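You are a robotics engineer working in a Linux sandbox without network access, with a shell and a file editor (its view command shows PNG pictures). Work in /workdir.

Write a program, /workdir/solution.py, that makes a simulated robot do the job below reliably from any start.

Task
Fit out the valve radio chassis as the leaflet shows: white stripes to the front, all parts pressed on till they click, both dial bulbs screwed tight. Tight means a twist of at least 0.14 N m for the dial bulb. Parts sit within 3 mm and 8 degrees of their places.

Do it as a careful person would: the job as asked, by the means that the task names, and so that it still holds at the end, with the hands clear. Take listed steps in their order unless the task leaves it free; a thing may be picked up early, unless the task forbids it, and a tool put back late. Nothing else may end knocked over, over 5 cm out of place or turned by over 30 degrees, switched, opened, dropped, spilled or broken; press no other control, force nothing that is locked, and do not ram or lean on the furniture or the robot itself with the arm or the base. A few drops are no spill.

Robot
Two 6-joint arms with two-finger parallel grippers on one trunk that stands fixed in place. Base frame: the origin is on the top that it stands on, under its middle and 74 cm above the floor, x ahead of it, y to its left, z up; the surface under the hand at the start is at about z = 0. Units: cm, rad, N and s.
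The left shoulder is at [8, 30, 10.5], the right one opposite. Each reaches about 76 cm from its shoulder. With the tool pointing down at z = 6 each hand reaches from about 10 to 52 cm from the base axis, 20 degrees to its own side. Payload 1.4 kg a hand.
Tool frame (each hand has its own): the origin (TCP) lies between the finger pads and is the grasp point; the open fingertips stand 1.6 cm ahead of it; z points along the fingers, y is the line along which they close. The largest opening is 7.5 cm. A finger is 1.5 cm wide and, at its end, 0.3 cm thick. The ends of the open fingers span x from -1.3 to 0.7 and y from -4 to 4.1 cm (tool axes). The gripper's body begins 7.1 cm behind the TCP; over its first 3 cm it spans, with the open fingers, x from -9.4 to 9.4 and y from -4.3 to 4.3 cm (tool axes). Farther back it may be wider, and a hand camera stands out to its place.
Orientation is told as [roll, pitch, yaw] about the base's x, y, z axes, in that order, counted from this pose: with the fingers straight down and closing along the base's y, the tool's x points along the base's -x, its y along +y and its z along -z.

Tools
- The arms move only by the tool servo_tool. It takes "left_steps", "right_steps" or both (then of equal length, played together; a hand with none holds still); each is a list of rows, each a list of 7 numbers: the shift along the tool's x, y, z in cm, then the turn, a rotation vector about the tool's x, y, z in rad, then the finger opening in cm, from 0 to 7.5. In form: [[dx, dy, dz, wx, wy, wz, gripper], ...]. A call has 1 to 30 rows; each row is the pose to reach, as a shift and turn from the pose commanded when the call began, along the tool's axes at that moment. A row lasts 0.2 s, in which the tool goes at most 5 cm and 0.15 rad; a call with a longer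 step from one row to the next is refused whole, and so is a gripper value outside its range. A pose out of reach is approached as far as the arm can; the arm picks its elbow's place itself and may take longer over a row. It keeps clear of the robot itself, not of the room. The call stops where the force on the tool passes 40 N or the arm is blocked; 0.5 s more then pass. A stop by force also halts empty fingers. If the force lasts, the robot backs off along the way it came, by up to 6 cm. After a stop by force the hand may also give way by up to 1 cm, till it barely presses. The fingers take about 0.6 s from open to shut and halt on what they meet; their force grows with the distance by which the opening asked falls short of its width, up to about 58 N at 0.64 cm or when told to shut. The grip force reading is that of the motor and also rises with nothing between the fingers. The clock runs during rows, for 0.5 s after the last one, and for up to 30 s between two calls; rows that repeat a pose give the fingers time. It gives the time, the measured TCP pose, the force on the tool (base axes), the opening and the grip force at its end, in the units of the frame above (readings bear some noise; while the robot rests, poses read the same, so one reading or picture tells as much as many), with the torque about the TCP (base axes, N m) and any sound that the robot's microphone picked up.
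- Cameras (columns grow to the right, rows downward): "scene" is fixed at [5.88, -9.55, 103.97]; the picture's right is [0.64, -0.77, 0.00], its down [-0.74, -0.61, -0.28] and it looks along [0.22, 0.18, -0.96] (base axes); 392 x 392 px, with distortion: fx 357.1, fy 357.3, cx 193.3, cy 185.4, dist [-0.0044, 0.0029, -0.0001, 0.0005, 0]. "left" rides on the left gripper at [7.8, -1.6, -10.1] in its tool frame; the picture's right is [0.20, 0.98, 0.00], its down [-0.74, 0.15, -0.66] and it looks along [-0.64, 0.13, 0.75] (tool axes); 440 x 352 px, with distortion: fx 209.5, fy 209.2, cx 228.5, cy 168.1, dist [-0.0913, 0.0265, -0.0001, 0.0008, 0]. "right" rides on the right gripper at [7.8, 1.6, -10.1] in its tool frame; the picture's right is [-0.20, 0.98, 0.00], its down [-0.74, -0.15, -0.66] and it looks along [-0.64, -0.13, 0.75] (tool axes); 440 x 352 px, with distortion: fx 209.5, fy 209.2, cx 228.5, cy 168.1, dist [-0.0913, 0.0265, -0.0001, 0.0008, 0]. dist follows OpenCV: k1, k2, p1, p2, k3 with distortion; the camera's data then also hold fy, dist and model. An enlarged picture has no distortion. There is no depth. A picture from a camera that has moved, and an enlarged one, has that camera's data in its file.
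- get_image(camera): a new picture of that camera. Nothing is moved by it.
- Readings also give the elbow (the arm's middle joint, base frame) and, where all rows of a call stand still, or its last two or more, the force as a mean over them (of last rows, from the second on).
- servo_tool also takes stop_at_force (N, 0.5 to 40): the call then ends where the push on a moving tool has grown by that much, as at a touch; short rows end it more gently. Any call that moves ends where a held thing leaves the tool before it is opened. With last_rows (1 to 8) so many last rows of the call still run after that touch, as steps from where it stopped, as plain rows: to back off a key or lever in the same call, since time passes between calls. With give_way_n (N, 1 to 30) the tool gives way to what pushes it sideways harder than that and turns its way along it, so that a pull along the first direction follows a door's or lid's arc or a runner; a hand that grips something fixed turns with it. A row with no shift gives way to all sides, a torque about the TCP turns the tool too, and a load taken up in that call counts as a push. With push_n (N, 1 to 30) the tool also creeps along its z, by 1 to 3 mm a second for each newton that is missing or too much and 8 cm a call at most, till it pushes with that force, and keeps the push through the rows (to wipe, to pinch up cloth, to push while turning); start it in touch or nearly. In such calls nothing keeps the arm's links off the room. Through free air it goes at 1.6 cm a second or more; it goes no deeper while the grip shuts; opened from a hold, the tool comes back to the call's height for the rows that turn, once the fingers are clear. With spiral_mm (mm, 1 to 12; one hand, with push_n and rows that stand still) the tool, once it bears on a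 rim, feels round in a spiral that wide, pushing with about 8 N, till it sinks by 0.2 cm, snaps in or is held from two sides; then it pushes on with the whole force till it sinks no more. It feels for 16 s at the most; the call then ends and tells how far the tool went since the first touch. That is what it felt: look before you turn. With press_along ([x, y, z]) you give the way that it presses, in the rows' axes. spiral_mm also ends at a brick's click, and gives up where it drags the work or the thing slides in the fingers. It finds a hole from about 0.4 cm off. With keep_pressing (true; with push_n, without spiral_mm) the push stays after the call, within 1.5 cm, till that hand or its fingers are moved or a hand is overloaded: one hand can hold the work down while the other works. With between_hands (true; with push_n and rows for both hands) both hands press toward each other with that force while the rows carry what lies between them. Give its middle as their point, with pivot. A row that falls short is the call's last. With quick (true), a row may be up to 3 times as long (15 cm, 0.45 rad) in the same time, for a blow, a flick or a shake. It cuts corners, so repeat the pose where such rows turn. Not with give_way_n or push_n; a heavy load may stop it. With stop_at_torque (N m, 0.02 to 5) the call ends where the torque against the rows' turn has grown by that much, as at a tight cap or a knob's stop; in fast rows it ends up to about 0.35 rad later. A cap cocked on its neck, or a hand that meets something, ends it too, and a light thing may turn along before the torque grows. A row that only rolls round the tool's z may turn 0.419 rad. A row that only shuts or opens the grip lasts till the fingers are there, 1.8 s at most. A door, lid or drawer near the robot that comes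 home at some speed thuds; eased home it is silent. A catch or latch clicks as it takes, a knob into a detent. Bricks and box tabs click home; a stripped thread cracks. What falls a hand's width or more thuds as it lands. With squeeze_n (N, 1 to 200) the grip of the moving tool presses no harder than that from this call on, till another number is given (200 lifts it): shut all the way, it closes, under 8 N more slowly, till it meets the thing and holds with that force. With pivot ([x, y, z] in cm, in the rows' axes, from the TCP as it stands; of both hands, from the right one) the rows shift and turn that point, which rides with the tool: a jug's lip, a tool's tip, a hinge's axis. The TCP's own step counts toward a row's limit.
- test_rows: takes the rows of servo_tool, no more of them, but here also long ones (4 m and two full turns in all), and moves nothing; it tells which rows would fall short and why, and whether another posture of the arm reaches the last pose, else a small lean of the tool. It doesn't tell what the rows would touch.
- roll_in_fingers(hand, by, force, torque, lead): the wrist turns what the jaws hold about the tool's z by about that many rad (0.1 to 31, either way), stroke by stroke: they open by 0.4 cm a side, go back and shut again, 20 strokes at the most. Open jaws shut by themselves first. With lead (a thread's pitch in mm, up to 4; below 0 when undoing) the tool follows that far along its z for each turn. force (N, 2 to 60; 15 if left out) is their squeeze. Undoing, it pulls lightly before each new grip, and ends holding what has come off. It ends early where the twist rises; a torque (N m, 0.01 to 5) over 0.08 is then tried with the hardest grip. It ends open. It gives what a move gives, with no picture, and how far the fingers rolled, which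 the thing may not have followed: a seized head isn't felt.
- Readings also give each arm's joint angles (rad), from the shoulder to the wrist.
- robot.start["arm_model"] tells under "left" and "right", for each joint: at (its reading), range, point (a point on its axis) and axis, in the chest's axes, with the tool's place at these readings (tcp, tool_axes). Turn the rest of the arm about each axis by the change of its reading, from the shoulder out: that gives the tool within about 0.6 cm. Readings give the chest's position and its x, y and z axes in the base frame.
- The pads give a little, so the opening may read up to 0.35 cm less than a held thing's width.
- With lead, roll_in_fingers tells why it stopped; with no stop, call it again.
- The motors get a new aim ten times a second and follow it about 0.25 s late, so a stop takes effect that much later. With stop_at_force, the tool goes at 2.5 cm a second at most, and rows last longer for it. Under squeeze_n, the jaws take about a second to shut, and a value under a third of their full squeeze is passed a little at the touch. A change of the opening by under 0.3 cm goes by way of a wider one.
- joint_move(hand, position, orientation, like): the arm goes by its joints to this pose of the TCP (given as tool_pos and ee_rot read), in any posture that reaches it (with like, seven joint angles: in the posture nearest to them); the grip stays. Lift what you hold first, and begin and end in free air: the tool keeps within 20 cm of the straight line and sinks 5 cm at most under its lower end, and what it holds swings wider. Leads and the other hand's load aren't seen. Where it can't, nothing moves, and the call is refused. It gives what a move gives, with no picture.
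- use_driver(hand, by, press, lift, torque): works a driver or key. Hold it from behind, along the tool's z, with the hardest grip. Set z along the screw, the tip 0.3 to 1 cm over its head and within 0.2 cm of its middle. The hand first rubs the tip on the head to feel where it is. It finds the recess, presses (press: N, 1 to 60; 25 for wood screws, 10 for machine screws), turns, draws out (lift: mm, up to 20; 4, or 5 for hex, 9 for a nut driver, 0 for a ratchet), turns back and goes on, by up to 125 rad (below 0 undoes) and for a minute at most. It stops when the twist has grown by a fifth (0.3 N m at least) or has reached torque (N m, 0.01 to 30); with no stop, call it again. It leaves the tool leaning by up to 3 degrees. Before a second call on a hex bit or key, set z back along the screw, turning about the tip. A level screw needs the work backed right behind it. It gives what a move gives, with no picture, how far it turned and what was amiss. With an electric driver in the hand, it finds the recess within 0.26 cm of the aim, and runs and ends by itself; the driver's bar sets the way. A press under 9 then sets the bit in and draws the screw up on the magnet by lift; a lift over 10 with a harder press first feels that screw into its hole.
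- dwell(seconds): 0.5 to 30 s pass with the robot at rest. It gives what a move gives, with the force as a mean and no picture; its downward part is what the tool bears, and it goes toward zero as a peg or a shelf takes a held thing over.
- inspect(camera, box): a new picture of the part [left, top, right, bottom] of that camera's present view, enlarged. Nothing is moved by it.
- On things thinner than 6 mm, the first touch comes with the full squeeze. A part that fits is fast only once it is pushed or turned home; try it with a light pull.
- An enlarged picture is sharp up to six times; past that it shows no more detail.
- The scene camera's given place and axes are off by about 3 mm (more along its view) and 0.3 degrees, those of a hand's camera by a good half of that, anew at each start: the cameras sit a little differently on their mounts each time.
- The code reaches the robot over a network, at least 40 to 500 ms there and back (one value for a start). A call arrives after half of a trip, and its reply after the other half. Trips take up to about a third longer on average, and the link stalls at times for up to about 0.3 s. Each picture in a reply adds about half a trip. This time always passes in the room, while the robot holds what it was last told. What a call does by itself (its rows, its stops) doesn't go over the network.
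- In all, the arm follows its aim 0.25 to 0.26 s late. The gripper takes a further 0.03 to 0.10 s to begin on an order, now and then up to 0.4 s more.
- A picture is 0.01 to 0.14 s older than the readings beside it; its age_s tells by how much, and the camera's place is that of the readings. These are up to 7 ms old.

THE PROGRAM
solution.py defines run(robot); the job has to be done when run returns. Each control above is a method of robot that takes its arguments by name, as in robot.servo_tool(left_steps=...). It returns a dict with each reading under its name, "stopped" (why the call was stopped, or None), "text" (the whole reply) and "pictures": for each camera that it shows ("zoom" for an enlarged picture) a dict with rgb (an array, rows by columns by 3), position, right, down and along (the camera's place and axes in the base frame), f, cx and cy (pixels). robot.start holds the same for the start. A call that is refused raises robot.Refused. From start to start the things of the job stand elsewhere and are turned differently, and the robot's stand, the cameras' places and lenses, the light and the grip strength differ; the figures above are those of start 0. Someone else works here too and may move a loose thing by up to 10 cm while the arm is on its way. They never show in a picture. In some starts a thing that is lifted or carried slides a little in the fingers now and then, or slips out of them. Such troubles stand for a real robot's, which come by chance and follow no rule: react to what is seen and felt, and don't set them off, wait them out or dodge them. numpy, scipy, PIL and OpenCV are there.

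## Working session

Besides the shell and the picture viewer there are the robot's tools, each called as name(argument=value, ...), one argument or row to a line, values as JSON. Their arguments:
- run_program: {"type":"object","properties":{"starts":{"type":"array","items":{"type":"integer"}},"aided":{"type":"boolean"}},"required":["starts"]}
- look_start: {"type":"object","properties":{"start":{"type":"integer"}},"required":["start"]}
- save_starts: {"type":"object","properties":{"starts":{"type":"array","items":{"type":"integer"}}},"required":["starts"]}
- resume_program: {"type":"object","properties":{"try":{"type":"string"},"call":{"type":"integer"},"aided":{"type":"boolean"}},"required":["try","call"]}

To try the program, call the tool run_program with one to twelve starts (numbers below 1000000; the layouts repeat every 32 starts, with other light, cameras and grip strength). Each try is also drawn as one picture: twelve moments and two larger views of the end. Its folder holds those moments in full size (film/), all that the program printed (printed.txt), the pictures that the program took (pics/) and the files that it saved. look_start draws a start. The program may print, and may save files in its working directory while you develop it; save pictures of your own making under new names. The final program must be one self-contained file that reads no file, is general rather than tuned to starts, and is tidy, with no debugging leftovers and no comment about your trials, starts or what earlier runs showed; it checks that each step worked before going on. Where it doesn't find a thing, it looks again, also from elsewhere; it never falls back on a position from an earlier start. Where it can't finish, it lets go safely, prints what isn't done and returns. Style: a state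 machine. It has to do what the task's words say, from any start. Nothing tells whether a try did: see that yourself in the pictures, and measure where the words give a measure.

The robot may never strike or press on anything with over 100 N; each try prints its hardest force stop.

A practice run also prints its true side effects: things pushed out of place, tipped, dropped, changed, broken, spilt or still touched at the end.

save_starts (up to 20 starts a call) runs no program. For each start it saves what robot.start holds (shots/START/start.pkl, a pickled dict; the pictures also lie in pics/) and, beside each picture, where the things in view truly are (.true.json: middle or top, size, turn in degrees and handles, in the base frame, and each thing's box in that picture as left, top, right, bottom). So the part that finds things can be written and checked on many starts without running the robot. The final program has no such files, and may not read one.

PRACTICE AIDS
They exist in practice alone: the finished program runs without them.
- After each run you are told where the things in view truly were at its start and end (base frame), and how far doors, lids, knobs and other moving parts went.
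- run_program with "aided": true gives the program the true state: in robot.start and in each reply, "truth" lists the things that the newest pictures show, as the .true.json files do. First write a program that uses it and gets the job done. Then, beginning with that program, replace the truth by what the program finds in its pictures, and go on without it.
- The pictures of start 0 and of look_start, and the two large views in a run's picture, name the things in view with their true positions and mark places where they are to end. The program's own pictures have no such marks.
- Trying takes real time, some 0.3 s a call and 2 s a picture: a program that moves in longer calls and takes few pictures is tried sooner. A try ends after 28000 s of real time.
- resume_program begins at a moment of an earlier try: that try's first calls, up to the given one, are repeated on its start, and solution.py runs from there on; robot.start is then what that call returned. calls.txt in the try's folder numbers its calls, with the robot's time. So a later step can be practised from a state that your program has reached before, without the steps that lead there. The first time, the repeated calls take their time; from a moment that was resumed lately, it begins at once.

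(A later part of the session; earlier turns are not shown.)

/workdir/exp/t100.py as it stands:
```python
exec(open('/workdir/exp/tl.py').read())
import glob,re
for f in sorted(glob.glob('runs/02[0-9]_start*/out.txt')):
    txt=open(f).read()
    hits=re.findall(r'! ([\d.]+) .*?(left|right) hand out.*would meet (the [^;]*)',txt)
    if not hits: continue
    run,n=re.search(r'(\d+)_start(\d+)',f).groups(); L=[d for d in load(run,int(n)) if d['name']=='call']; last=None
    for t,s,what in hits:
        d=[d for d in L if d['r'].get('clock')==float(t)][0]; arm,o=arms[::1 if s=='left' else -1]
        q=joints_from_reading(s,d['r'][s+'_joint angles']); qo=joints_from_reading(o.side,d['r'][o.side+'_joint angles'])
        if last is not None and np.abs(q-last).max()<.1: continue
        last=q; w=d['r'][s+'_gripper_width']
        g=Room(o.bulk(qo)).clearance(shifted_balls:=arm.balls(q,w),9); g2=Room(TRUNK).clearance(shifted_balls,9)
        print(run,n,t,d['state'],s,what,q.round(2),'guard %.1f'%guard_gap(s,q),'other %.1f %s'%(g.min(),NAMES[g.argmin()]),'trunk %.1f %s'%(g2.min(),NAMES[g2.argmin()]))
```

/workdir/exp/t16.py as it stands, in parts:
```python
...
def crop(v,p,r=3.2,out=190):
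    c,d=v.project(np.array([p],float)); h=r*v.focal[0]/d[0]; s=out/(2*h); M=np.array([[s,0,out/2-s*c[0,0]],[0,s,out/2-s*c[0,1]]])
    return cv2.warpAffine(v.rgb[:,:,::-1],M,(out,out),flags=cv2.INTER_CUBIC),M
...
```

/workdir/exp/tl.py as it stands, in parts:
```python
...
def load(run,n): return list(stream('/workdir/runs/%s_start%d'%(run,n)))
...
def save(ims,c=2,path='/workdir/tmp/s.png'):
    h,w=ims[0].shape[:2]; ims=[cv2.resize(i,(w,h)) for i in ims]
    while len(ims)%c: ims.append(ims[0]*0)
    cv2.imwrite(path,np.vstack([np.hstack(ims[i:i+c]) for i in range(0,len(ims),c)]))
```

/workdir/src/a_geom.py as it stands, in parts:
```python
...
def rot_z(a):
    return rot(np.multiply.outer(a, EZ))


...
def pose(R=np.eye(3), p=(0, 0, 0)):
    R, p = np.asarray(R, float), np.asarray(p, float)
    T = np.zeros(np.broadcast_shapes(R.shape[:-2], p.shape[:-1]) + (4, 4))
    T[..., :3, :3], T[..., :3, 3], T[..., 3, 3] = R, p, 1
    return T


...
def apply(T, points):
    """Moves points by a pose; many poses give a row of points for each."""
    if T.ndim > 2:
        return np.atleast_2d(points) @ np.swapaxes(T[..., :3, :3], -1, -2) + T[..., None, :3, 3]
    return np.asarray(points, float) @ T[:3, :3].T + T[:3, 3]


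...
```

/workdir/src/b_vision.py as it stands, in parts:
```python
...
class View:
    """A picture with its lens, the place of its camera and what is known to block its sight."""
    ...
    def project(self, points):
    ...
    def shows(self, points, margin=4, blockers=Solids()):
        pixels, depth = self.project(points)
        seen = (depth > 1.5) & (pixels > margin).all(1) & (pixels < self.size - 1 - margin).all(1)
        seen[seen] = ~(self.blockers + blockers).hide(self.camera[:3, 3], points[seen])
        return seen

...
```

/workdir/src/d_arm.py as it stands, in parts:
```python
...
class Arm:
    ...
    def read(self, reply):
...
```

```bash
cd /workdir && cat src/e_paths.py; grep -n "TRUNK" -A6 src/f_bench.py | head -60
```

```text
# ---------------------------------------------------------------- ways through the room
TRAVEL_GAP, TRAVEL_HEIGHT = 1.5, 6.0
# Shoulder, elbow and wrist pitch of postures in which an arm swings over the bench.
RAISED = [(-0.3, 1.7, 0.9), (-0.5, 1.5, 1.2), (0.1, 1.2, 0.9), (-0.65, 1.85, 1.4)]


def ladder(arm, q, pivot):
    """Joint angles that raise a point of the hand step by step, the hand leaning out as little as its wrist and body allow."""
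    T = arm.hand(q)
    point = apply(T, pivot)
    out = np.array([np.cos(q[0]), np.sin(q[0]), 0])
    leans, shifts = (g.ravel() for g in np.meshgrid(np.arange(0, 1.3, 0.03), [0, 1.5, 4, 8, -1.5, -4, -8]))
    leaning = pose(rot(np.outer(leans, np.cross(out, EZ))), point + np.outer(shifts, out)) @ shifted(T, -point)
    rungs, guard = [q], max(arm.guard(q), 0.3)
    for height in np.arange(1.0, 25.0, 1.5):
        options, margins = arm.solve(shifted(leaning, height * EZ))
        good = np.flatnonzero((margins > 0.02) & (np.abs(options - rungs[-1]).max(1) < 0.6))
        if not len(good):
            break
        tight = np.maximum(min(guard + 0.15 * height - 0.3, 1.6) - arm.guard(options[good]), 0)
        rungs.append(options[good[np.argmin((leans + 0.15 * np.abs(shifts))[good] + tight)]])
    return np.array(rungs)


def way_out(arm, room, q, opening):
    """The rungs that raise the hand from around a thing till it is clear, open or shut; and the least room on the way."""
    rungs = ladder(arm, q, np.zeros(3))
    narrow, shut, wide = (arm.clearance(room, rungs, width).min(-1) for width in (opening, 0.0, 7.5))
    clear = np.minimum(np.minimum(shut, wide), 1.2)
    best = np.argmax(clear - 0.05 * np.arange(len(clear)))
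    count = max(best + 1, 3)
    return rungs[:count], min(narrow[1:count].min(initial=9), clear[best] - 0.45)


def misses(nodes, q):
    """By how much the straight links between postures miss one more."""
    spans, towards = (nodes - nodes[:, None]) * JOINT_COSTS, ((q - nodes) * JOINT_COSTS)[:, None]
    share = np.clip((towards * spans).sum(-1) / ((spans * spans).sum(-1) + 1e-9), 0, 1)
    return np.linalg.norm(towards - share[..., None] * spans, axis=-1)


def route(arm, room, goal, opening, load=NO_LOAD):
    """A clear path of joint angles from where the arm is to a goal, with a speed for each point; None if there is none."""
    def gaps(path):
        return arm.clearance(room, path, opening, load).min(-1)

    def lowest(path):
        balls = arm.balls(path, opening, load)
        return (balls[..., 2] - balls[..., 3]).min(-1)

    def climb(q):
        """Small steps up and away from things, where the straight way up is blocked."""
        steps = [q]
        for _ in range(24):
            options = np.clip(steps[-1] + rng.normal(0, 0.025, (50, 6)) / JOINT_COSTS, JOINT_LOW + 0.03, JOINT_HIGH - 0.03)
            worth = np.minimum(gaps(options), 2.5) + 0.25 * lowest(options) - 2 * np.linalg.norm(options[:, 1:4] - RAISED[-1], axis=1)
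            steps.append(options[np.argmax(worth)])
        return np.array(steps)

    held = moved_balls(arm.hand(), load)
    pivot = load[np.argmin(held[:, 2]), :3] if len(load) else np.zeros(3)
    up, down = ladder(arm, arm.joints, pivot), ladder(arm, goal, pivot)
    rng, chains, refusals = np.random.default_rng(0), [(0, up), (len(up), down)], 0
    for extra in (0, 60, 200):
        if extra:
            chains += [(0, climb(arm.joints)), (len(up), climb(goal))]
        shares = np.repeat(np.linspace(0, 1, 5), len(RAISED))[:, None] * np.ones(6)
        vias = arm.joints + np.vstack([shares, rng.uniform(-0.1, 1.1, (extra, 6))]) * (goal - arm.joints)
        vias[:, 1:4] = np.resize(RAISED, (len(vias), 3))
        vias[len(shares):] = np.clip(vias[len(shares):] + rng.normal(0, 0.35, (extra, 6)), JOINT_LOW + 0.1, JOINT_HIGH - 0.1)
        nodes = np.vstack([chain for _, chain in chains] + [vias])
        room_at, height = gaps(nodes), lowest(nodes)
        lengths = np.linalg.norm((nodes[:, None] - nodes) * JOINT_COSTS, axis=2)
        tools = forward(arm.side, nodes)[:, :3, 3]
        short = (np.linalg.norm(tools[:, None] - tools, axis=2) < 6) & (lengths < 0.3)
        wanted = TRAVEL_GAP if extra < 200 else 0.5
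        free = (room_at >= wanted) & (height >= TRAVEL_HEIGHT)
        needs = np.where(short, np.minimum(np.minimum.outer(room_at, room_at) - 0.1, wanted), wanted)
        usable = np.outer(free, free) | (short & (needs > 0))
        for (root, chain), end in zip(chains, np.cumsum([len(chain) for _, chain in chains])):
            k = np.r_[root, end - len(chain) + 1:end]
            needs[k[:-1], k[1:]] = needs[k[1:], k[:-1]] = min(room_at[root] - 0.15, 0.15)
            usable[k[:-1], k[1:]] = usable[k[1:], k[:-1]] = True
        lengths = np.where(usable, lengths + 0.01 + 0.3 * lengths * np.exp(-np.minimum.outer(room_at, room_at)), 0)
        checked = set()
        for _ in range(120):
            cost, previous = dijkstra(lengths, indices=len(up), return_predecessors=True)
            if np.isinf(cost[0]):
                break
            way = [0]
            while way[-1] != len(up):
                way.append(previous[way[-1]])
            for a, b in zip(way, way[1:]):
                if (a, b) not in checked:
                    between = dense(nodes[[a, b]])
                    along = gaps(between)
                    if along.min() < needs[a, b] or (not short[a, b] and free[a] and lowest(between).min() < TRAVEL_HEIGHT - 1):
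                        # The links that pass close to a posture deep in something needn't be tried.
                        passing = misses(nodes, between[np.argmin(along)]) < 0.04 * (wanted - along.min())
                        lengths[passing & ~short] = lengths[a, b] = lengths[b, a] = 0
                        break
                    checked.add((a, b))
            else:
                path = dense(nodes[way])[1:]
                barred = arm.barred_on(path) if len(path) > 1 else None
                if barred is None:
                    return path, np.clip(gaps(path) / 2.5, 0.25, 1.0)
                refusals += 1
                if refusals > 20 or (barred == goal).all():
                    return None
                lengths[misses(nodes, barred) < 0.3 * min(np.linalg.norm((nodes[[0, len(up)]] - barred) * JOINT_COSTS, axis=1).min(), 0.6) + 1e-6] = 0
    return None
4:TRUNK = [post_at(0, 0, 5.2, 0, 8), post_at(0, 0, 3.5, 0, 90), block_at((-70, -3, 0), (0, 3, 90))]
5-ARM_PLATES = [block_at(base - (4.0, 10.0, 0), base + (4.0, 10.0, 0.4)) for base in ARM_BASE.values()]
6-ROBOT_SOLIDS = Solids([hull_planes(np.vstack([r * circle(8) + (x, y, z) for z in (0, top)]))
7-                       for x, y, r, top in ((0, 0, 5.2, 8), (0, 0, 2.5, 90), (6, 30, 4.5, 14), (6, -30, 4.5, 14))])
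8-
9-
10-class Thing:
--
34:        bulk = TRUNK + ARM_PLATES + [piece for thing in self.things(skip) for piece in placed(thing.kind.bulk, thing.T)]
35-        if not self.surveyed:
36-            bulk.append(block_at((-40, -120, -20), (90, 120, 13)))
37-        if self.chassis is None:
38-            return bulk + [block_at((50, -120, 0), (90, 120, 30))]
39-        if not self.furniture:
40-            bulk += [piece for kind in FURNITURE for piece in placed(kind.bulk, self.chassis @ kind.usual)]
--
64:        taken = Room(TRUNK + [post_at(*base[:2], 6.0, 0, 14) for base in ARM_BASE.values()]
65-                     + [piece for f in FURNITURE[:2] for piece in placed([block_at((0, -21, 0), (30, 21, 9))], self.chassis @ f.usual)])
66-        return cells[self.within(cells) & (taken.clearance(np.c_[cells, np.zeros(len(cells))]) > 0)]
67-
68-    def free_for(self, kind, poses):
69-        """Whether such a part could be at these poses: nothing else is there, nor was it looked for there in vain."""
70:        bulk = TRUNK + placed(CHASSIS_BULK, self.chassis) + [piece for other in self.things() for piece in placed(other.kind.bulk, other.T)]
71-        bulk += [post_at(x, y, 1.5, 0, 20) for other, (x, y, _) in self.mistakes if other is kind]
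72-        return Room(bulk).clearance(moved_balls(poses, np.array([(0, 0, kind.top / 2, 0.0)])))[:, 0] > 0.3
73-
74-    def plank_under(self, kind, T):
75-        """The plank in whose holes a part sits at this pose, if it does."""
76-        sits = T[2, 2] > 0.8 and abs(T[2, 3] - BOARD_TOP) < 0.6
```

View /workdir/runs/026_start34/film.png

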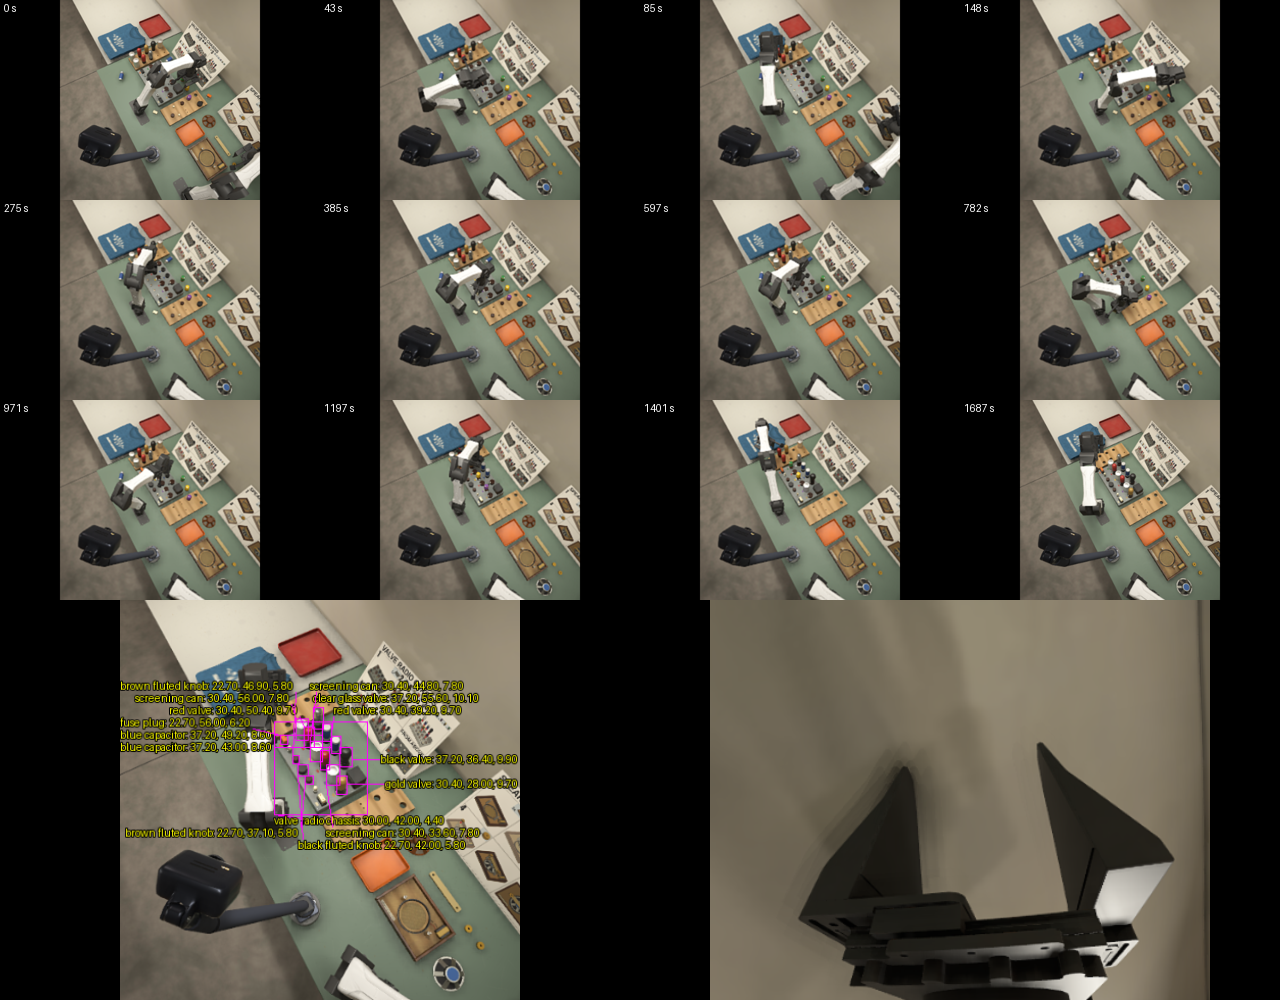

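```bash
cd /workdir && ls runs/026_start34/film runs/026_start34/pics | head -30; python exp/t100.py 2>&1 | tail -5; grep -h "passed its limit" runs/02[2-6]_start*/out.txt | grep "^      !" | cut -c1-80 | wc -l;  grep "passed its limit" runs/02[2-6]_start*/out.txt | grep ":      !" | cut -c1-110
```

```text
runs/026_start34/film:
00_0s.png
01_43s.png
02_85s.png
03_148s.png
04_275s.png
05_385s.png
06_597s.png
07_782s.png
08_971s.png
09_1197s.png
10_1401s.png
11_1687s.png

runs/026_start34/pics:
000_left.json
000_left.png
000_right.json
000_right.png
000_scene.json
000_scene.png
007_scene.json
007_scene.png
010_left.json
010_left.png
013_left.json
013_left.png
015_left.json
015_left.png
021_scene.json
026 36 1217.3 recover left the other arm [-1.37  0.43  0.85  1.25  0.14  1.98] guard 15.5 other -0.0 f19 trunk 3.4 f25
026 36 1228.8 recover left the other arm [-1.38  0.33  1.04  1.07  0.14  1.98] guard 15.6 other -0.1 f19 trunk 3.2 f25
026 36 1234.2 recover left the other arm [-1.37  0.28  1.14  0.97  0.14  1.98] guard 15.7 other 0.1 f19 trunk 3.4 f25
026 36 1249.7 finish left the other arm [-1.37  0.2   1.31  0.75  0.14  1.98] guard 15.7 other 0.1 f19 trunk 3.6 f25
027 36 26.3  left the other arm [-1.37  0.44  0.81  1.29  0.14  1.97] guard 15.5 other 0.2 f19 trunk 3.5 f25
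3
runs/022_start3/out.txt:      ! 596.2 ['stops so far: 1, the hardest at 40 N', 'stopped in row 27 (left hand):
runs/025_start21/out.txt:      ! 363.1 ['stopped in row 1 (right hand): the force on the tool passed its limit
runs/026_start34/out.txt:      ! 32.9 ['stopped in row 4 (right hand): the force on the tool passed its limit 
```

```bash
cd /workdir && ls runs/026_start34/pics | sed -n 12,40p | tr '\n' ' '; python - <<'E'
from PIL import Image
import glob
fs=['runs/026_start34/pics/000_scene.png','runs/026_start34/pics/000_right.png','runs/026_start34/pics/007_scene.png']
im=Image.new('RGB',(1700,800))
im.paste(Image.open(fs[0]).resize((784,784)),(0,0)); im.paste(Image.open(fs[2]).resize((784,784)),(790,0))
im.crop((0,0,1580,790)).save('tmp/s.png')
E
```

```text
013_left.png 015_left.json 015_left.png 021_scene.json 021_scene.png 025_left.json 025_left.png 027_left.json 027_left.png 030_left.json 030_left.png 034_right.json 034_right.png 037_right.json 037_right.png 040_right.json 040_right.png 044_right.json 044_right.png 048_right.json 048_right.png 054_left.json 054_left.png 056_left.json 056_left.png 059_left.json 059_left.png 062_left.json 062_left.png 
```

View /workdir/tmp/s.png

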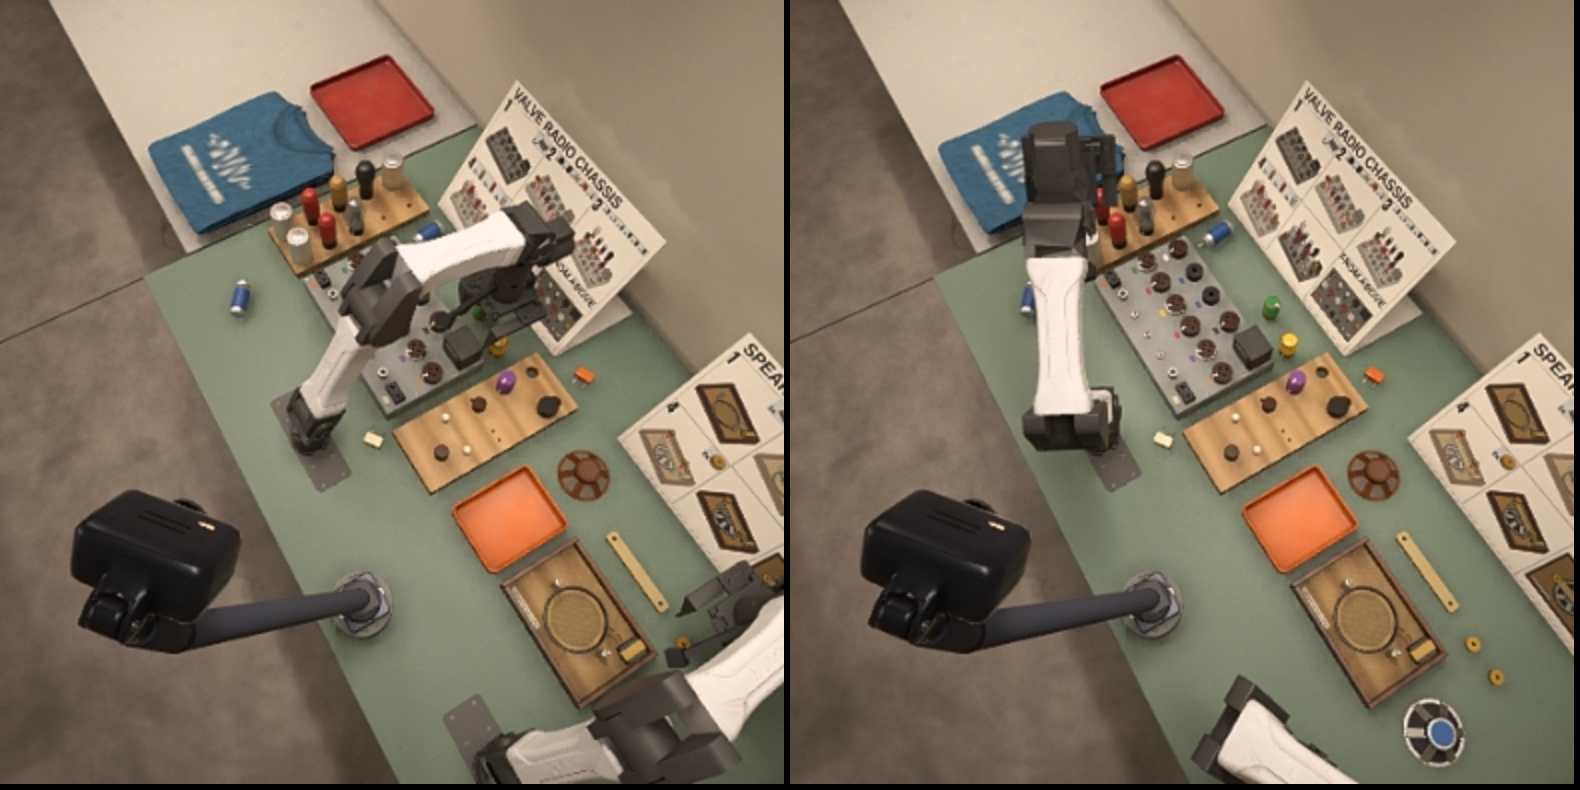

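```bash
cd /workdir && python - <<'E'
from PIL import Image
import glob
rs=sorted(glob.glob('runs/026_start*'))
im=Image.new('RGB',(6*260,2*260))
for i,r in enumerate(rs):
    f=Image.open(r+'/film.png').convert('RGB').crop((710,600,1210,1000)).resize((260,208))
    im.paste(f,((i%6)*260,(i//6)*260))
im.save('tmp/s.png'); print(rs)
E
```

```text
['runs/026_start22', 'runs/026_start26', 'runs/026_start28', 'runs/026_start30', 'runs/026_start32', 'runs/026_start33', 'runs/026_start34', 'runs/026_start35', 'runs/026_start36', 'runs/026_start37', 'runs/026_start38', 'runs/026_start39']
```

View /workdir/tmp/s.png

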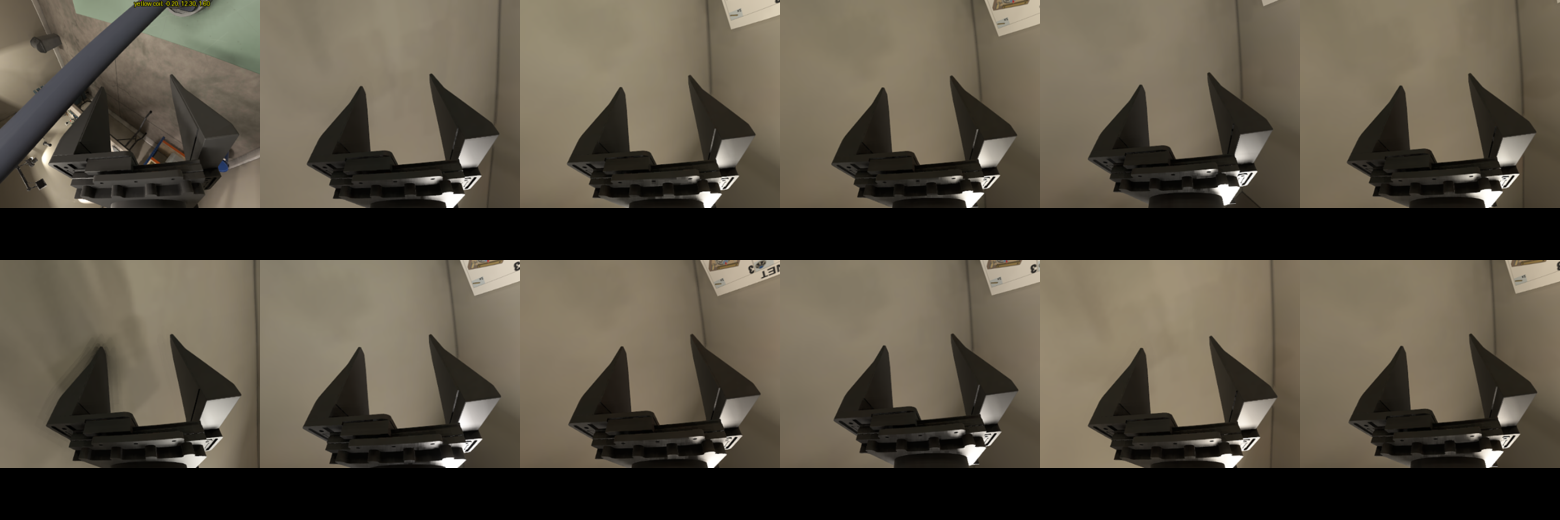

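View /workdir/runs/026_start34/pics/000_right.png

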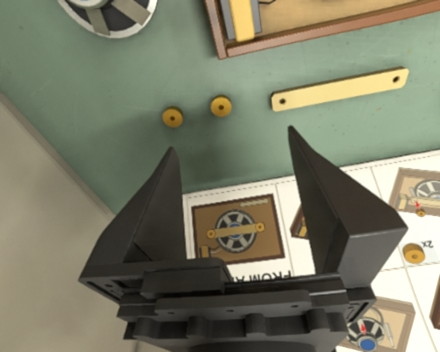

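```bash
cd /workdir && sed -n 1,100p src/f_bench.py; cat exp/tl.py; grep -n "FURNITURE" -B12 -A8 src/c_models.py | sed -n 1,70p; ls shots | tr '\n' ' '
```

```text
# ---------------------------------------------------------------- what is known of the bench
TRUNK = [post_at(0, 0, 5.2, 0, 8), post_at(0, 0, 3.5, 0, 90), block_at((-70, -3, 0), (0, 3, 90))]
ARM_PLATES = [block_at(base - (4.0, 10.0, 0), base + (4.0, 10.0, 0.4)) for base in ARM_BASE.values()]
ROBOT_SOLIDS = Solids([hull_planes(np.vstack([r * circle(8) + (x, y, z) for z in (0, top)]))
                       for x, y, r, top in ((0, 0, 5.2, 8), (0, 0, 2.5, 90), (6, 30, 4.5, 14), (6, -30, 4.5, 14))])


class Thing:
    def __init__(self, kind, T):
        self.kind, self.T, self.misses, self.snags = kind, T, 0, 0
        self.fitted = self.handled = self.stripe_seen = False

    def middle(self):
        return apply(self.T, self.kind.middle)

    def upright(self):
        return self.T[2, 2] > 0.8

    def ends(self):
        return apply(self.T, [(0, 0, -self.kind.tail), (0, 0, self.kind.top)])


class Bench:
    def __init__(self):
        self.chassis, self.furniture, self.parts, self.surveyed = None, [], [], False
        self.mistakes, self.dropped = [], set()

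    def things(self, skip=None):
        return [thing for thing in self.furniture + self.parts if thing is not skip]

    def bulk(self, skip=None):
        bulk = TRUNK + ARM_PLATES + [piece for thing in self.things(skip) for piece in placed(thing.kind.bulk, thing.T)]
        if not self.surveyed:
            bulk.append(block_at((-40, -120, -20), (90, 120, 13)))
        if self.chassis is None:
            return bulk + [block_at((50, -120, 0), (90, 120, 30))]
        if not self.furniture:
            bulk += [piece for kind in FURNITURE for piece in placed(kind.bulk, self.chassis @ kind.usual)]
        beyond = [block_at((42, -120, 0), (60, 120, 90)), block_at((-16, -110, 0), (20, -51, 6)), block_at((-25, 38, 0), (42, 90, 10))]
        return bulk + placed(CHASSIS_BULK + beyond, self.chassis)

    def solids(self, skip=None, chassis=True):
        solids = ROBOT_SOLIDS + CHASSIS.solids.at(self.chassis) if chassis and self.chassis is not None else ROBOT_SOLIDS
        return Solids(solids.bodies + [body for thing in self.things(skip) for body in thing.kind.shape.solids.at(thing.T).bodies])

    def level(self, points, rim=0.0):
        """The height of the ground at these points, with the tops taken so much wider than they are."""
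        heights = np.zeros(len(points))
        for T, (length, width, z) in [(self.chassis, (10.4, 16.4, DECK))] + [(f.T, f.kind.top) for f in self.furniture if f.kind.top]:
            heights[(np.abs(apply(inv(T), points)[:, :2]) < (length + rim, width + rim)).all(1)] = z
        return heights

    def within(self, points):
        """Whether points lie on the part of the mat where the kit is laid out."""
        x, y = apply(inv(self.chassis), points)[:, :2].T
        return (points[:, 0] > -9) & (x < 41) & (y > -53) & (y < 37)

    def cells(self, step):
        """Points all over the open bench."""
        cells = apply(self.chassis, grid(-40, 40, -51, 38, step, 1.0))
        cells[:, 2] += self.level(cells)
        taken = Room(TRUNK + [post_at(*base[:2], 6.0, 0, 14) for base in ARM_BASE.values()]
                     + [piece for f in FURNITURE[:2] for piece in placed([block_at((0, -21, 0), (30, 21, 9))], self.chassis @ f.usual)])
        return cells[self.within(cells) & (taken.clearance(np.c_[cells, np.zeros(len(cells))]) > 0)]

    def free_for(self, kind, poses):
        """Whether such a part could be at these poses: nothing else is there, nor was it looked for there in vain."""
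        bulk = TRUNK + placed(CHASSIS_BULK, self.chassis) + [piece for other in self.things() for piece in placed(other.kind.bulk, other.T)]
        bulk += [post_at(x, y, 1.5, 0, 20) for other, (x, y, _) in self.mistakes if other is kind]
        return Room(bulk).clearance(moved_balls(poses, np.array([(0, 0, kind.top / 2, 0.0)])))[:, 0] > 0.3

    def plank_under(self, kind, T):
        """The plank in whose holes a part sits at this pose, if it does."""
        sits = T[2, 2] > 0.8 and abs(T[2, 3] - BOARD_TOP) < 0.6
        return next((thing for thing in self.furniture if sits and thing.kind is kind.holes[0]), None)

    def shift(self, thing, T, but=None):
        """Takes a thing to be at a new pose, and with a plank the loose parts on it."""
        for part in self.parts if thing.kind in (BOARD, RACK) else []:
            if part is not but and not part.fitted and (np.abs(apply(inv(thing.T), part.middle())[:2]) < thing.kind.top[:2]).all():
                part.T = T @ inv(thing.T) @ part.T
        thing.T = T

    def missing(self, kind):
        return KIT.count(kind) - sum(part.kind is kind for part in self.parts)


# ---------------------------------------------------------------- finding things in pictures
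def seek_chassis(view):
    """The best match for the chassis anywhere before the robot."""
    places = grid(12, 44, -44, 60, 8)
    places = places[view.shows(places + DECK * EZ)]
    if not len(places):
        return Fit(np.eye(4))
    scale = view.focal[0] / np.linalg.norm(places - view.camera[:3, 3], axis=1).mean()
    guesses = [pose(rot_z(yaw), place) for place in places for yaw in (-0.15, -0.05, 0.05, 0.15)]
    fit = search_shape(CHASSIS, guesses, view, spread((9, 9, 0.3), (0.01, 0.01, 0.2)), np.clip(5 * scale, 15, 35), level=DECK, tries=6)
    fit.T = pose(rot_z(np.arctan2(fit.T[1, 0], fit.T[0, 0])), fit.T[:3, 3] * (1, 1, 0))
exec(open('/workdir/dev.py').read()); load_src()
KN={k.name:k for k in KIT}
class Rb: start=pickle.load(open('/workdir/shots/0/start.pkl','rb'))
arms=[Arm(Rb,s) for s in('left','right')]
def restore(d):
    b=Bench(); b.chassis=d['chassis']; b.surveyed=True; b.furniture=[Thing(FURNITURE[i],T) for i,T in d['furniture']]; b.parts=[Thing(KN[k],T) for k,T,_ in d['parts']]
    for p,(_,_,f) in zip(b.parts,d['parts']): p.fitted=bool(f)
    for a,s in zip(arms,d.get('arms',[])): a.errors,a.doubt,a.joints,a.gain,a.width=s['errors'],s['doubt'],s['joints'],s['gain'],s['width']; a.aim=a.joints
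    return b
def load(run,n): return list(stream('/workdir/runs/%s_start%d'%(run,n)))
def snap(L,call): return restore([d for d in L if d['name']=='snap' and d['call']<=call][-1])
def view(L,n): return toview([d for d in L if d.get('n')==n and 'png' in d][0])
def callpath(L,c):
    C=[d for d in L if d['name']=='call']; k=[i for i,d in enumerate(C) if d['call']==c][0]; d=C[k]
    side=[s for s in('left','right') if s+'_steps' in d['kw']][0]; rows=np.array(d['kw'][side+'_steps'])
    T=pose_from_reading(side,C[k-1]['r'])@pose(rot(rows[:,3:6]),rows[:,:3]); return arms[side=='right'],inverse(side,T)[0],rows[:,6],d
def tilt(T): return np.degrees([np.arctan2(T[1,0],T[0,0]),np.arccos(np.clip(T[2,2],-1,1))]).round(0)
NAMES=['f%d'%(i//2) for i in range(2*len(FINGER_BALLS))]+['body%d'%i for i in range(len(BODY_BALLS))]+['cam%d'%i for i in range(3)]+['yawm','wrist','f25','f50','f75','elbow','guard']
def save(ims,c=2,path='/workdir/tmp/s.png'):
    h,w=ims[0].shape[:2]; ims=[cv2.resize(i,(w,h)) for i in ims]
    while len(ims)%c: ims.append(ims[0]*0)
    cv2.imwrite(path,np.vstack([np.hstack(ims[i:i+c]) for i in range(0,len(ims),c)]))
113-    s.patch(apply(lean, [(0, 21.1, 0.5), (0, -21.1, 0.5), (0, -21.1, 30.6), (0, 21.1, 30.6)]), PAPER, None)
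114-    s.bodies += [box_planes((0.05, -21.1, 0), (0.5, 21.1, 30.6)) @ inv(lean), box_planes((1.0, -21.1, 0), (15, 21.1, 0.5))]
115-    rim = [(0, y, 1.0) for y in range(-20, 21, 4)] + [(0, y, z) for y in (-20.6, 20.6) for z in range(2, 20, 3)]
116-    s.tint(apply(lean, rim), -lean[:3, 0], PAPER)
117-    s.tint([(-0.6, y, 0) for y in range(-20, 21, 4)] + [(x, y, 0) for y in (-22, 22) for x in range(0, 12, 2)], EZ, MAT)
118-    return Furniture("leaflet", s, placed([block_at((-0.05, -21.2, 0), (13, 21.2, 30.8))], lean), usual)
119-
120-
121-COIL_HOLES, BLOCK_HOLES, BULB_HOLES = [(12.8, 3.5), (12.8, -3.5), (6.4, 3.5)], [(0, 3.5), (0, -3.5)], [(-6.4, 3.5), (-6.4, -3.5)]
122-VALVE_HOLES, CAPACITOR_HOLES = [(6.4, 3.5)] + BLOCK_HOLES + BULB_HOLES, [(12.8, -3.5), (6.4, -3.5)]
123-BOARD = plank("board", (5.0, -25.6, 0), {1.15: COIL_HOLES, 0.55: BULB_HOLES, 0.27: [(x, y + d) for x, y in BLOCK_HOLES for d in (0.95, -0.95)]})
124-RACK = plank("rack", (4.0, 26.0, 0), {1.15: VALVE_HOLES, 0.5: CAPACITOR_HOLES})
125:FURNITURE = [leaflet((23.5, 0, 0)), leaflet((23.9, -61.0, 0)), BOARD, RACK, tray((-1.5, -42.5, 0)), speaker_basket((14.6, -42.6, 0))]
126-
127-
128-# ---------------------------------------------------------------- the parts
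129-# A part's origin is the middle of its body's underside; z runs up its axis and -x through its stripe.
130-AZIMUTHS = 24
131-TURNS = pose(rot_z(np.arange(AZIMUTHS) * 2 * np.pi / AZIMUTHS))
132-LYING, BLOCK_FLIP = rot_y(np.pi / 2), pose(rot(np.pi * EX), 1.94 * EZ)
133-
0 1 10 12 13 14 15 16 17 18 19 2 20 21 22 23 24 26 27 28 29 3 30 31 4 5 6 7 8 9 
```

```bash
cd /workdir && cat > exp/t105.py <<'E'
exec(open('/workdir/exp/tl.py').read())
import json,glob
for n in sorted(map(int,os.listdir('shots'))):
    s=pickle.load(open(f'shots/{n}/start.pkl','rb'))
    tr=json.load(open(glob.glob(f'shots/{n}/pics/*scene.true.json')[0]))
    tr=tr if isinstance(tr,list) else tr.get('things',tr)
    c=[t for t in tr if 'chassis' in t['name']][0]
    if n==0: print(c)
    v=View(s['pictures']['right'])
    print(n,{k:c[k] for k in c if k in('middle','top','turn','turn_deg','yaw')})
E
python exp/t105.py; grep -n "class View" -A45 src/b_vision.py
```

```text
{'name': 'valve radio chassis', 'centre': [30.0, 12.0, 4.4], 'size': [33.0, 21.0, 8.8], 'yaw': -90.0, 'tilt': 0, 'foot_top_z': [0.0, 8.8], 'box': [125, 121, 256, 243]}
0 {'yaw': -90.0}
1 {'yaw': -94.0}
2 {'yaw': -90.0}
3 {'yaw': -92.0}
4 {'yaw': -90.0}
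5 {'yaw': -90.0}
6 {'yaw': -90.0}
7 {'yaw': -90.0}
8 {'yaw': -87.0}
9 {'yaw': -90.0}
10 {'yaw': -92.0}
12 {'yaw': -90.0}
13 {'yaw': -91.0}
14 {'yaw': -90.0}
15 {'yaw': -89.0}
16 {'yaw': -92.0}
17 {'yaw': -88.0}
18 {'yaw': -91.0}
19 {'yaw': -91.0}
20 {'yaw': -90.0}
21 {'yaw': -91.0}
22 {'yaw': -90.0}
23 {'yaw': -90.0}
24 {'yaw': -91.0}
26 {'yaw': -90.0}
27 {'yaw': -90.0}
28 {'yaw': -90.0}
29 {'yaw': -90.0}
30 {'yaw': -90.0}
31 {'yaw': -88.0}
205:class View:
206-    """A picture with its lens, the place of its camera and what is known to block its sight."""
207-
208-    def __init__(self, picture, camera=None, blockers=Solids()):
209-        self.rgb = np.asarray(picture["rgb"], np.uint8)
210-        self.size = np.array(self.rgb.shape[1::-1])
211-        self.focal = np.array([picture["f"], picture.get("fy", picture["f"])])
212-        self.centre = np.array([picture["cx"], picture["cy"]]) - 0.5
213-        self.dist = np.array(picture.get("dist", np.zeros(5)), float)
214-        if camera is None:
215-            u, _, v = np.linalg.svd(np.array([picture["right"], picture["down"], picture["along"]]).T)
216-            camera = pose(u @ v, picture["position"])
217-        self.camera, self.blockers = camera, blockers
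218-        self.gain = np.ones(3, np.float32)
219-        self.slopes = self.maps = self.shades = None
220-
221-    def project(self, points):
222-        local = (points - self.camera[:3, 3]) @ self.camera[:3, :3]
223-        flat = local[..., :2] / np.maximum(local[..., 2:], 0.1)
224-        if self.dist.any():
225-            k1, k2, p1, p2, k3 = self.dist
226-            x, y = flat[..., :1], flat[..., 1:]
227-            r2 = np.minimum(x * x + y * y, 3.0)
228-            flat = flat * (1 + r2 * (k1 + r2 * (k2 + r2 * k3))) + np.concatenate(
229-                [2 * p1 * x * y + p2 * (r2 + 2 * x * x), p1 * (r2 + 2 * y * y) + 2 * p2 * x * y], -1)
230-        return flat * self.focal + self.centre, local[..., 2]
231-
232-    def shows(self, points, margin=4, blockers=Solids()):
233-        pixels, depth = self.project(points)
234-        seen = (depth > 1.5) & (pixels > margin).all(1) & (pixels < self.size - 1 - margin).all(1)
235-        seen[seen] = ~(self.blockers + blockers).hide(self.camera[:3, 3], points[seen])
236-        return seen
237-
238-    def rays(self, pixels):
239-        flat = (np.array(pixels, float).reshape(-1, 2) - self.centre) / self.focal
240-        if self.dist.any():
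241-            flat = cv2.undistortPoints(flat[:, None], np.eye(3), self.dist)[:, 0]
242-        return unit(np.c_[flat, np.ones(len(flat))]) @ self.camera[:3, :3].T
243-
244-    def on_level(self, pixels, z):
245-        rays, eye = self.rays(pixels), self.camera[:3, 3]
246-        return eye + rays * ((z - eye[2]) / np.minimum(rays[:, 2], -0.02))[:, None]
247-
248-    def paint(self, colour, where=slice(None)):
249-        """How much the pixels look like this colour."""
250-        if self.shades is None:
```

```bash
cd /workdir && cat > exp/t105.py <<'E'
exec(open('/workdir/exp/tl.py').read())
import json,glob
ims=[];info=[]
for n in sorted(map(int,os.listdir('shots'))):
    s=pickle.load(open(f'shots/{n}/start.pkl','rb'))
    tr=json.load(open(glob.glob(f'shots/{n}/pics/*scene.true.json')[0]))
    tr=tr if isinstance(tr,list) else tr.get('things',tr)
    c=[t for t in tr if 'chassis' in t['name']][0]
    info.append((c['centre'][1],n,c['centre'][0],c['yaw']+90,s))
print([(n,x,y,a) for y,n,x,a,_ in sorted(info,key=lambda t:t[:2])])
for y,n,x,a,s in sorted(info,key=lambda t:t[:2])[-6:]:
    T=pose(rot_z(np.radians(a)),(x,y,0))
    X,Y=np.meshgrid(np.arange(55,-35,-0.3),np.arange(-50,-125,-0.3),indexing='ij')
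    P=apply(T,np.c_[X.ravel(),Y.ravel(),0*X.ravel()])
    im=np.zeros(X.shape+(3,),np.uint8)
    for cam in('scene','right'):
        v=View(s['pictures'][cam]); px,d=v.project(P); ok=v.shows(P,1).reshape(X.shape)
        w=cv2.remap(v.rgb,px[:,0].reshape(X.shape).astype('f'),px[:,1].reshape(X.shape).astype('f'),1); im[ok]=w[ok]
    im=cv2.resize(im[...,::-1],None,fx=2,fy=2)
    for yy in range(-60,-125,-10): cv2.line(im,(int((-50-yy)/0.15),0),(int((-50-yy)/0.15),600),(0,0,255),1); cv2.putText(im,str(yy),(int((-50-yy)/0.15)+2,12),0,0.4,(0,0,255))
    cv2.putText(im,'%d y%.0f'%(n,y),(5,590),0,0.6,(0,255,255)); ims.append(im)
save(ims,3)
E
python exp/t105.py
```

```text
[(4, 25.0, 7.0, 0.0), (0, 30.0, 12.0, 0.0), (5, 30.0, 12.0, 0.0), (7, 30.0, 12.0, 0.0), (9, 30.0, 12.0, 0.0), (13, 30.2, 12.0, -1.0), (22, 25.0, 12.0, 0.0), (28, 25.0, 12.0, 0.0), (29, 30.0, 12.0, 0.0), (30, 30.0, 12.0, 0.0), (27, 26.3, 12.1, 0.0), (3, 28.5, 12.2, -2.0), (16, 25.4, 12.4, -2.0), (19, 30.6, 12.5, -1.0), (21, 31.3, 12.5, -1.0), (23, 27.8, 12.5, 0.0), (24, 29.7, 12.6, -1.0), (8, 28.8, 16.6, 3.0), (12, 30.0, 17.0, 0.0), (15, 23.3, 17.4, 1.0), (20, 29.5, 21.0, 0.0), (17, 25.7, 21.6, 2.0), (31, 29.7, 21.7, 2.0), (1, 30.4, 21.9, -4.0), (6, 25.0, 32.0, 0.0), (26, 30.0, 32.0, 0.0), (10, 30.9, 32.4, -2.0), (18, 24.2, 36.5, -1.0), (14, 27.2, 41.7, 0.0), (2, 30.0, 42.0, 0.0)]
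```

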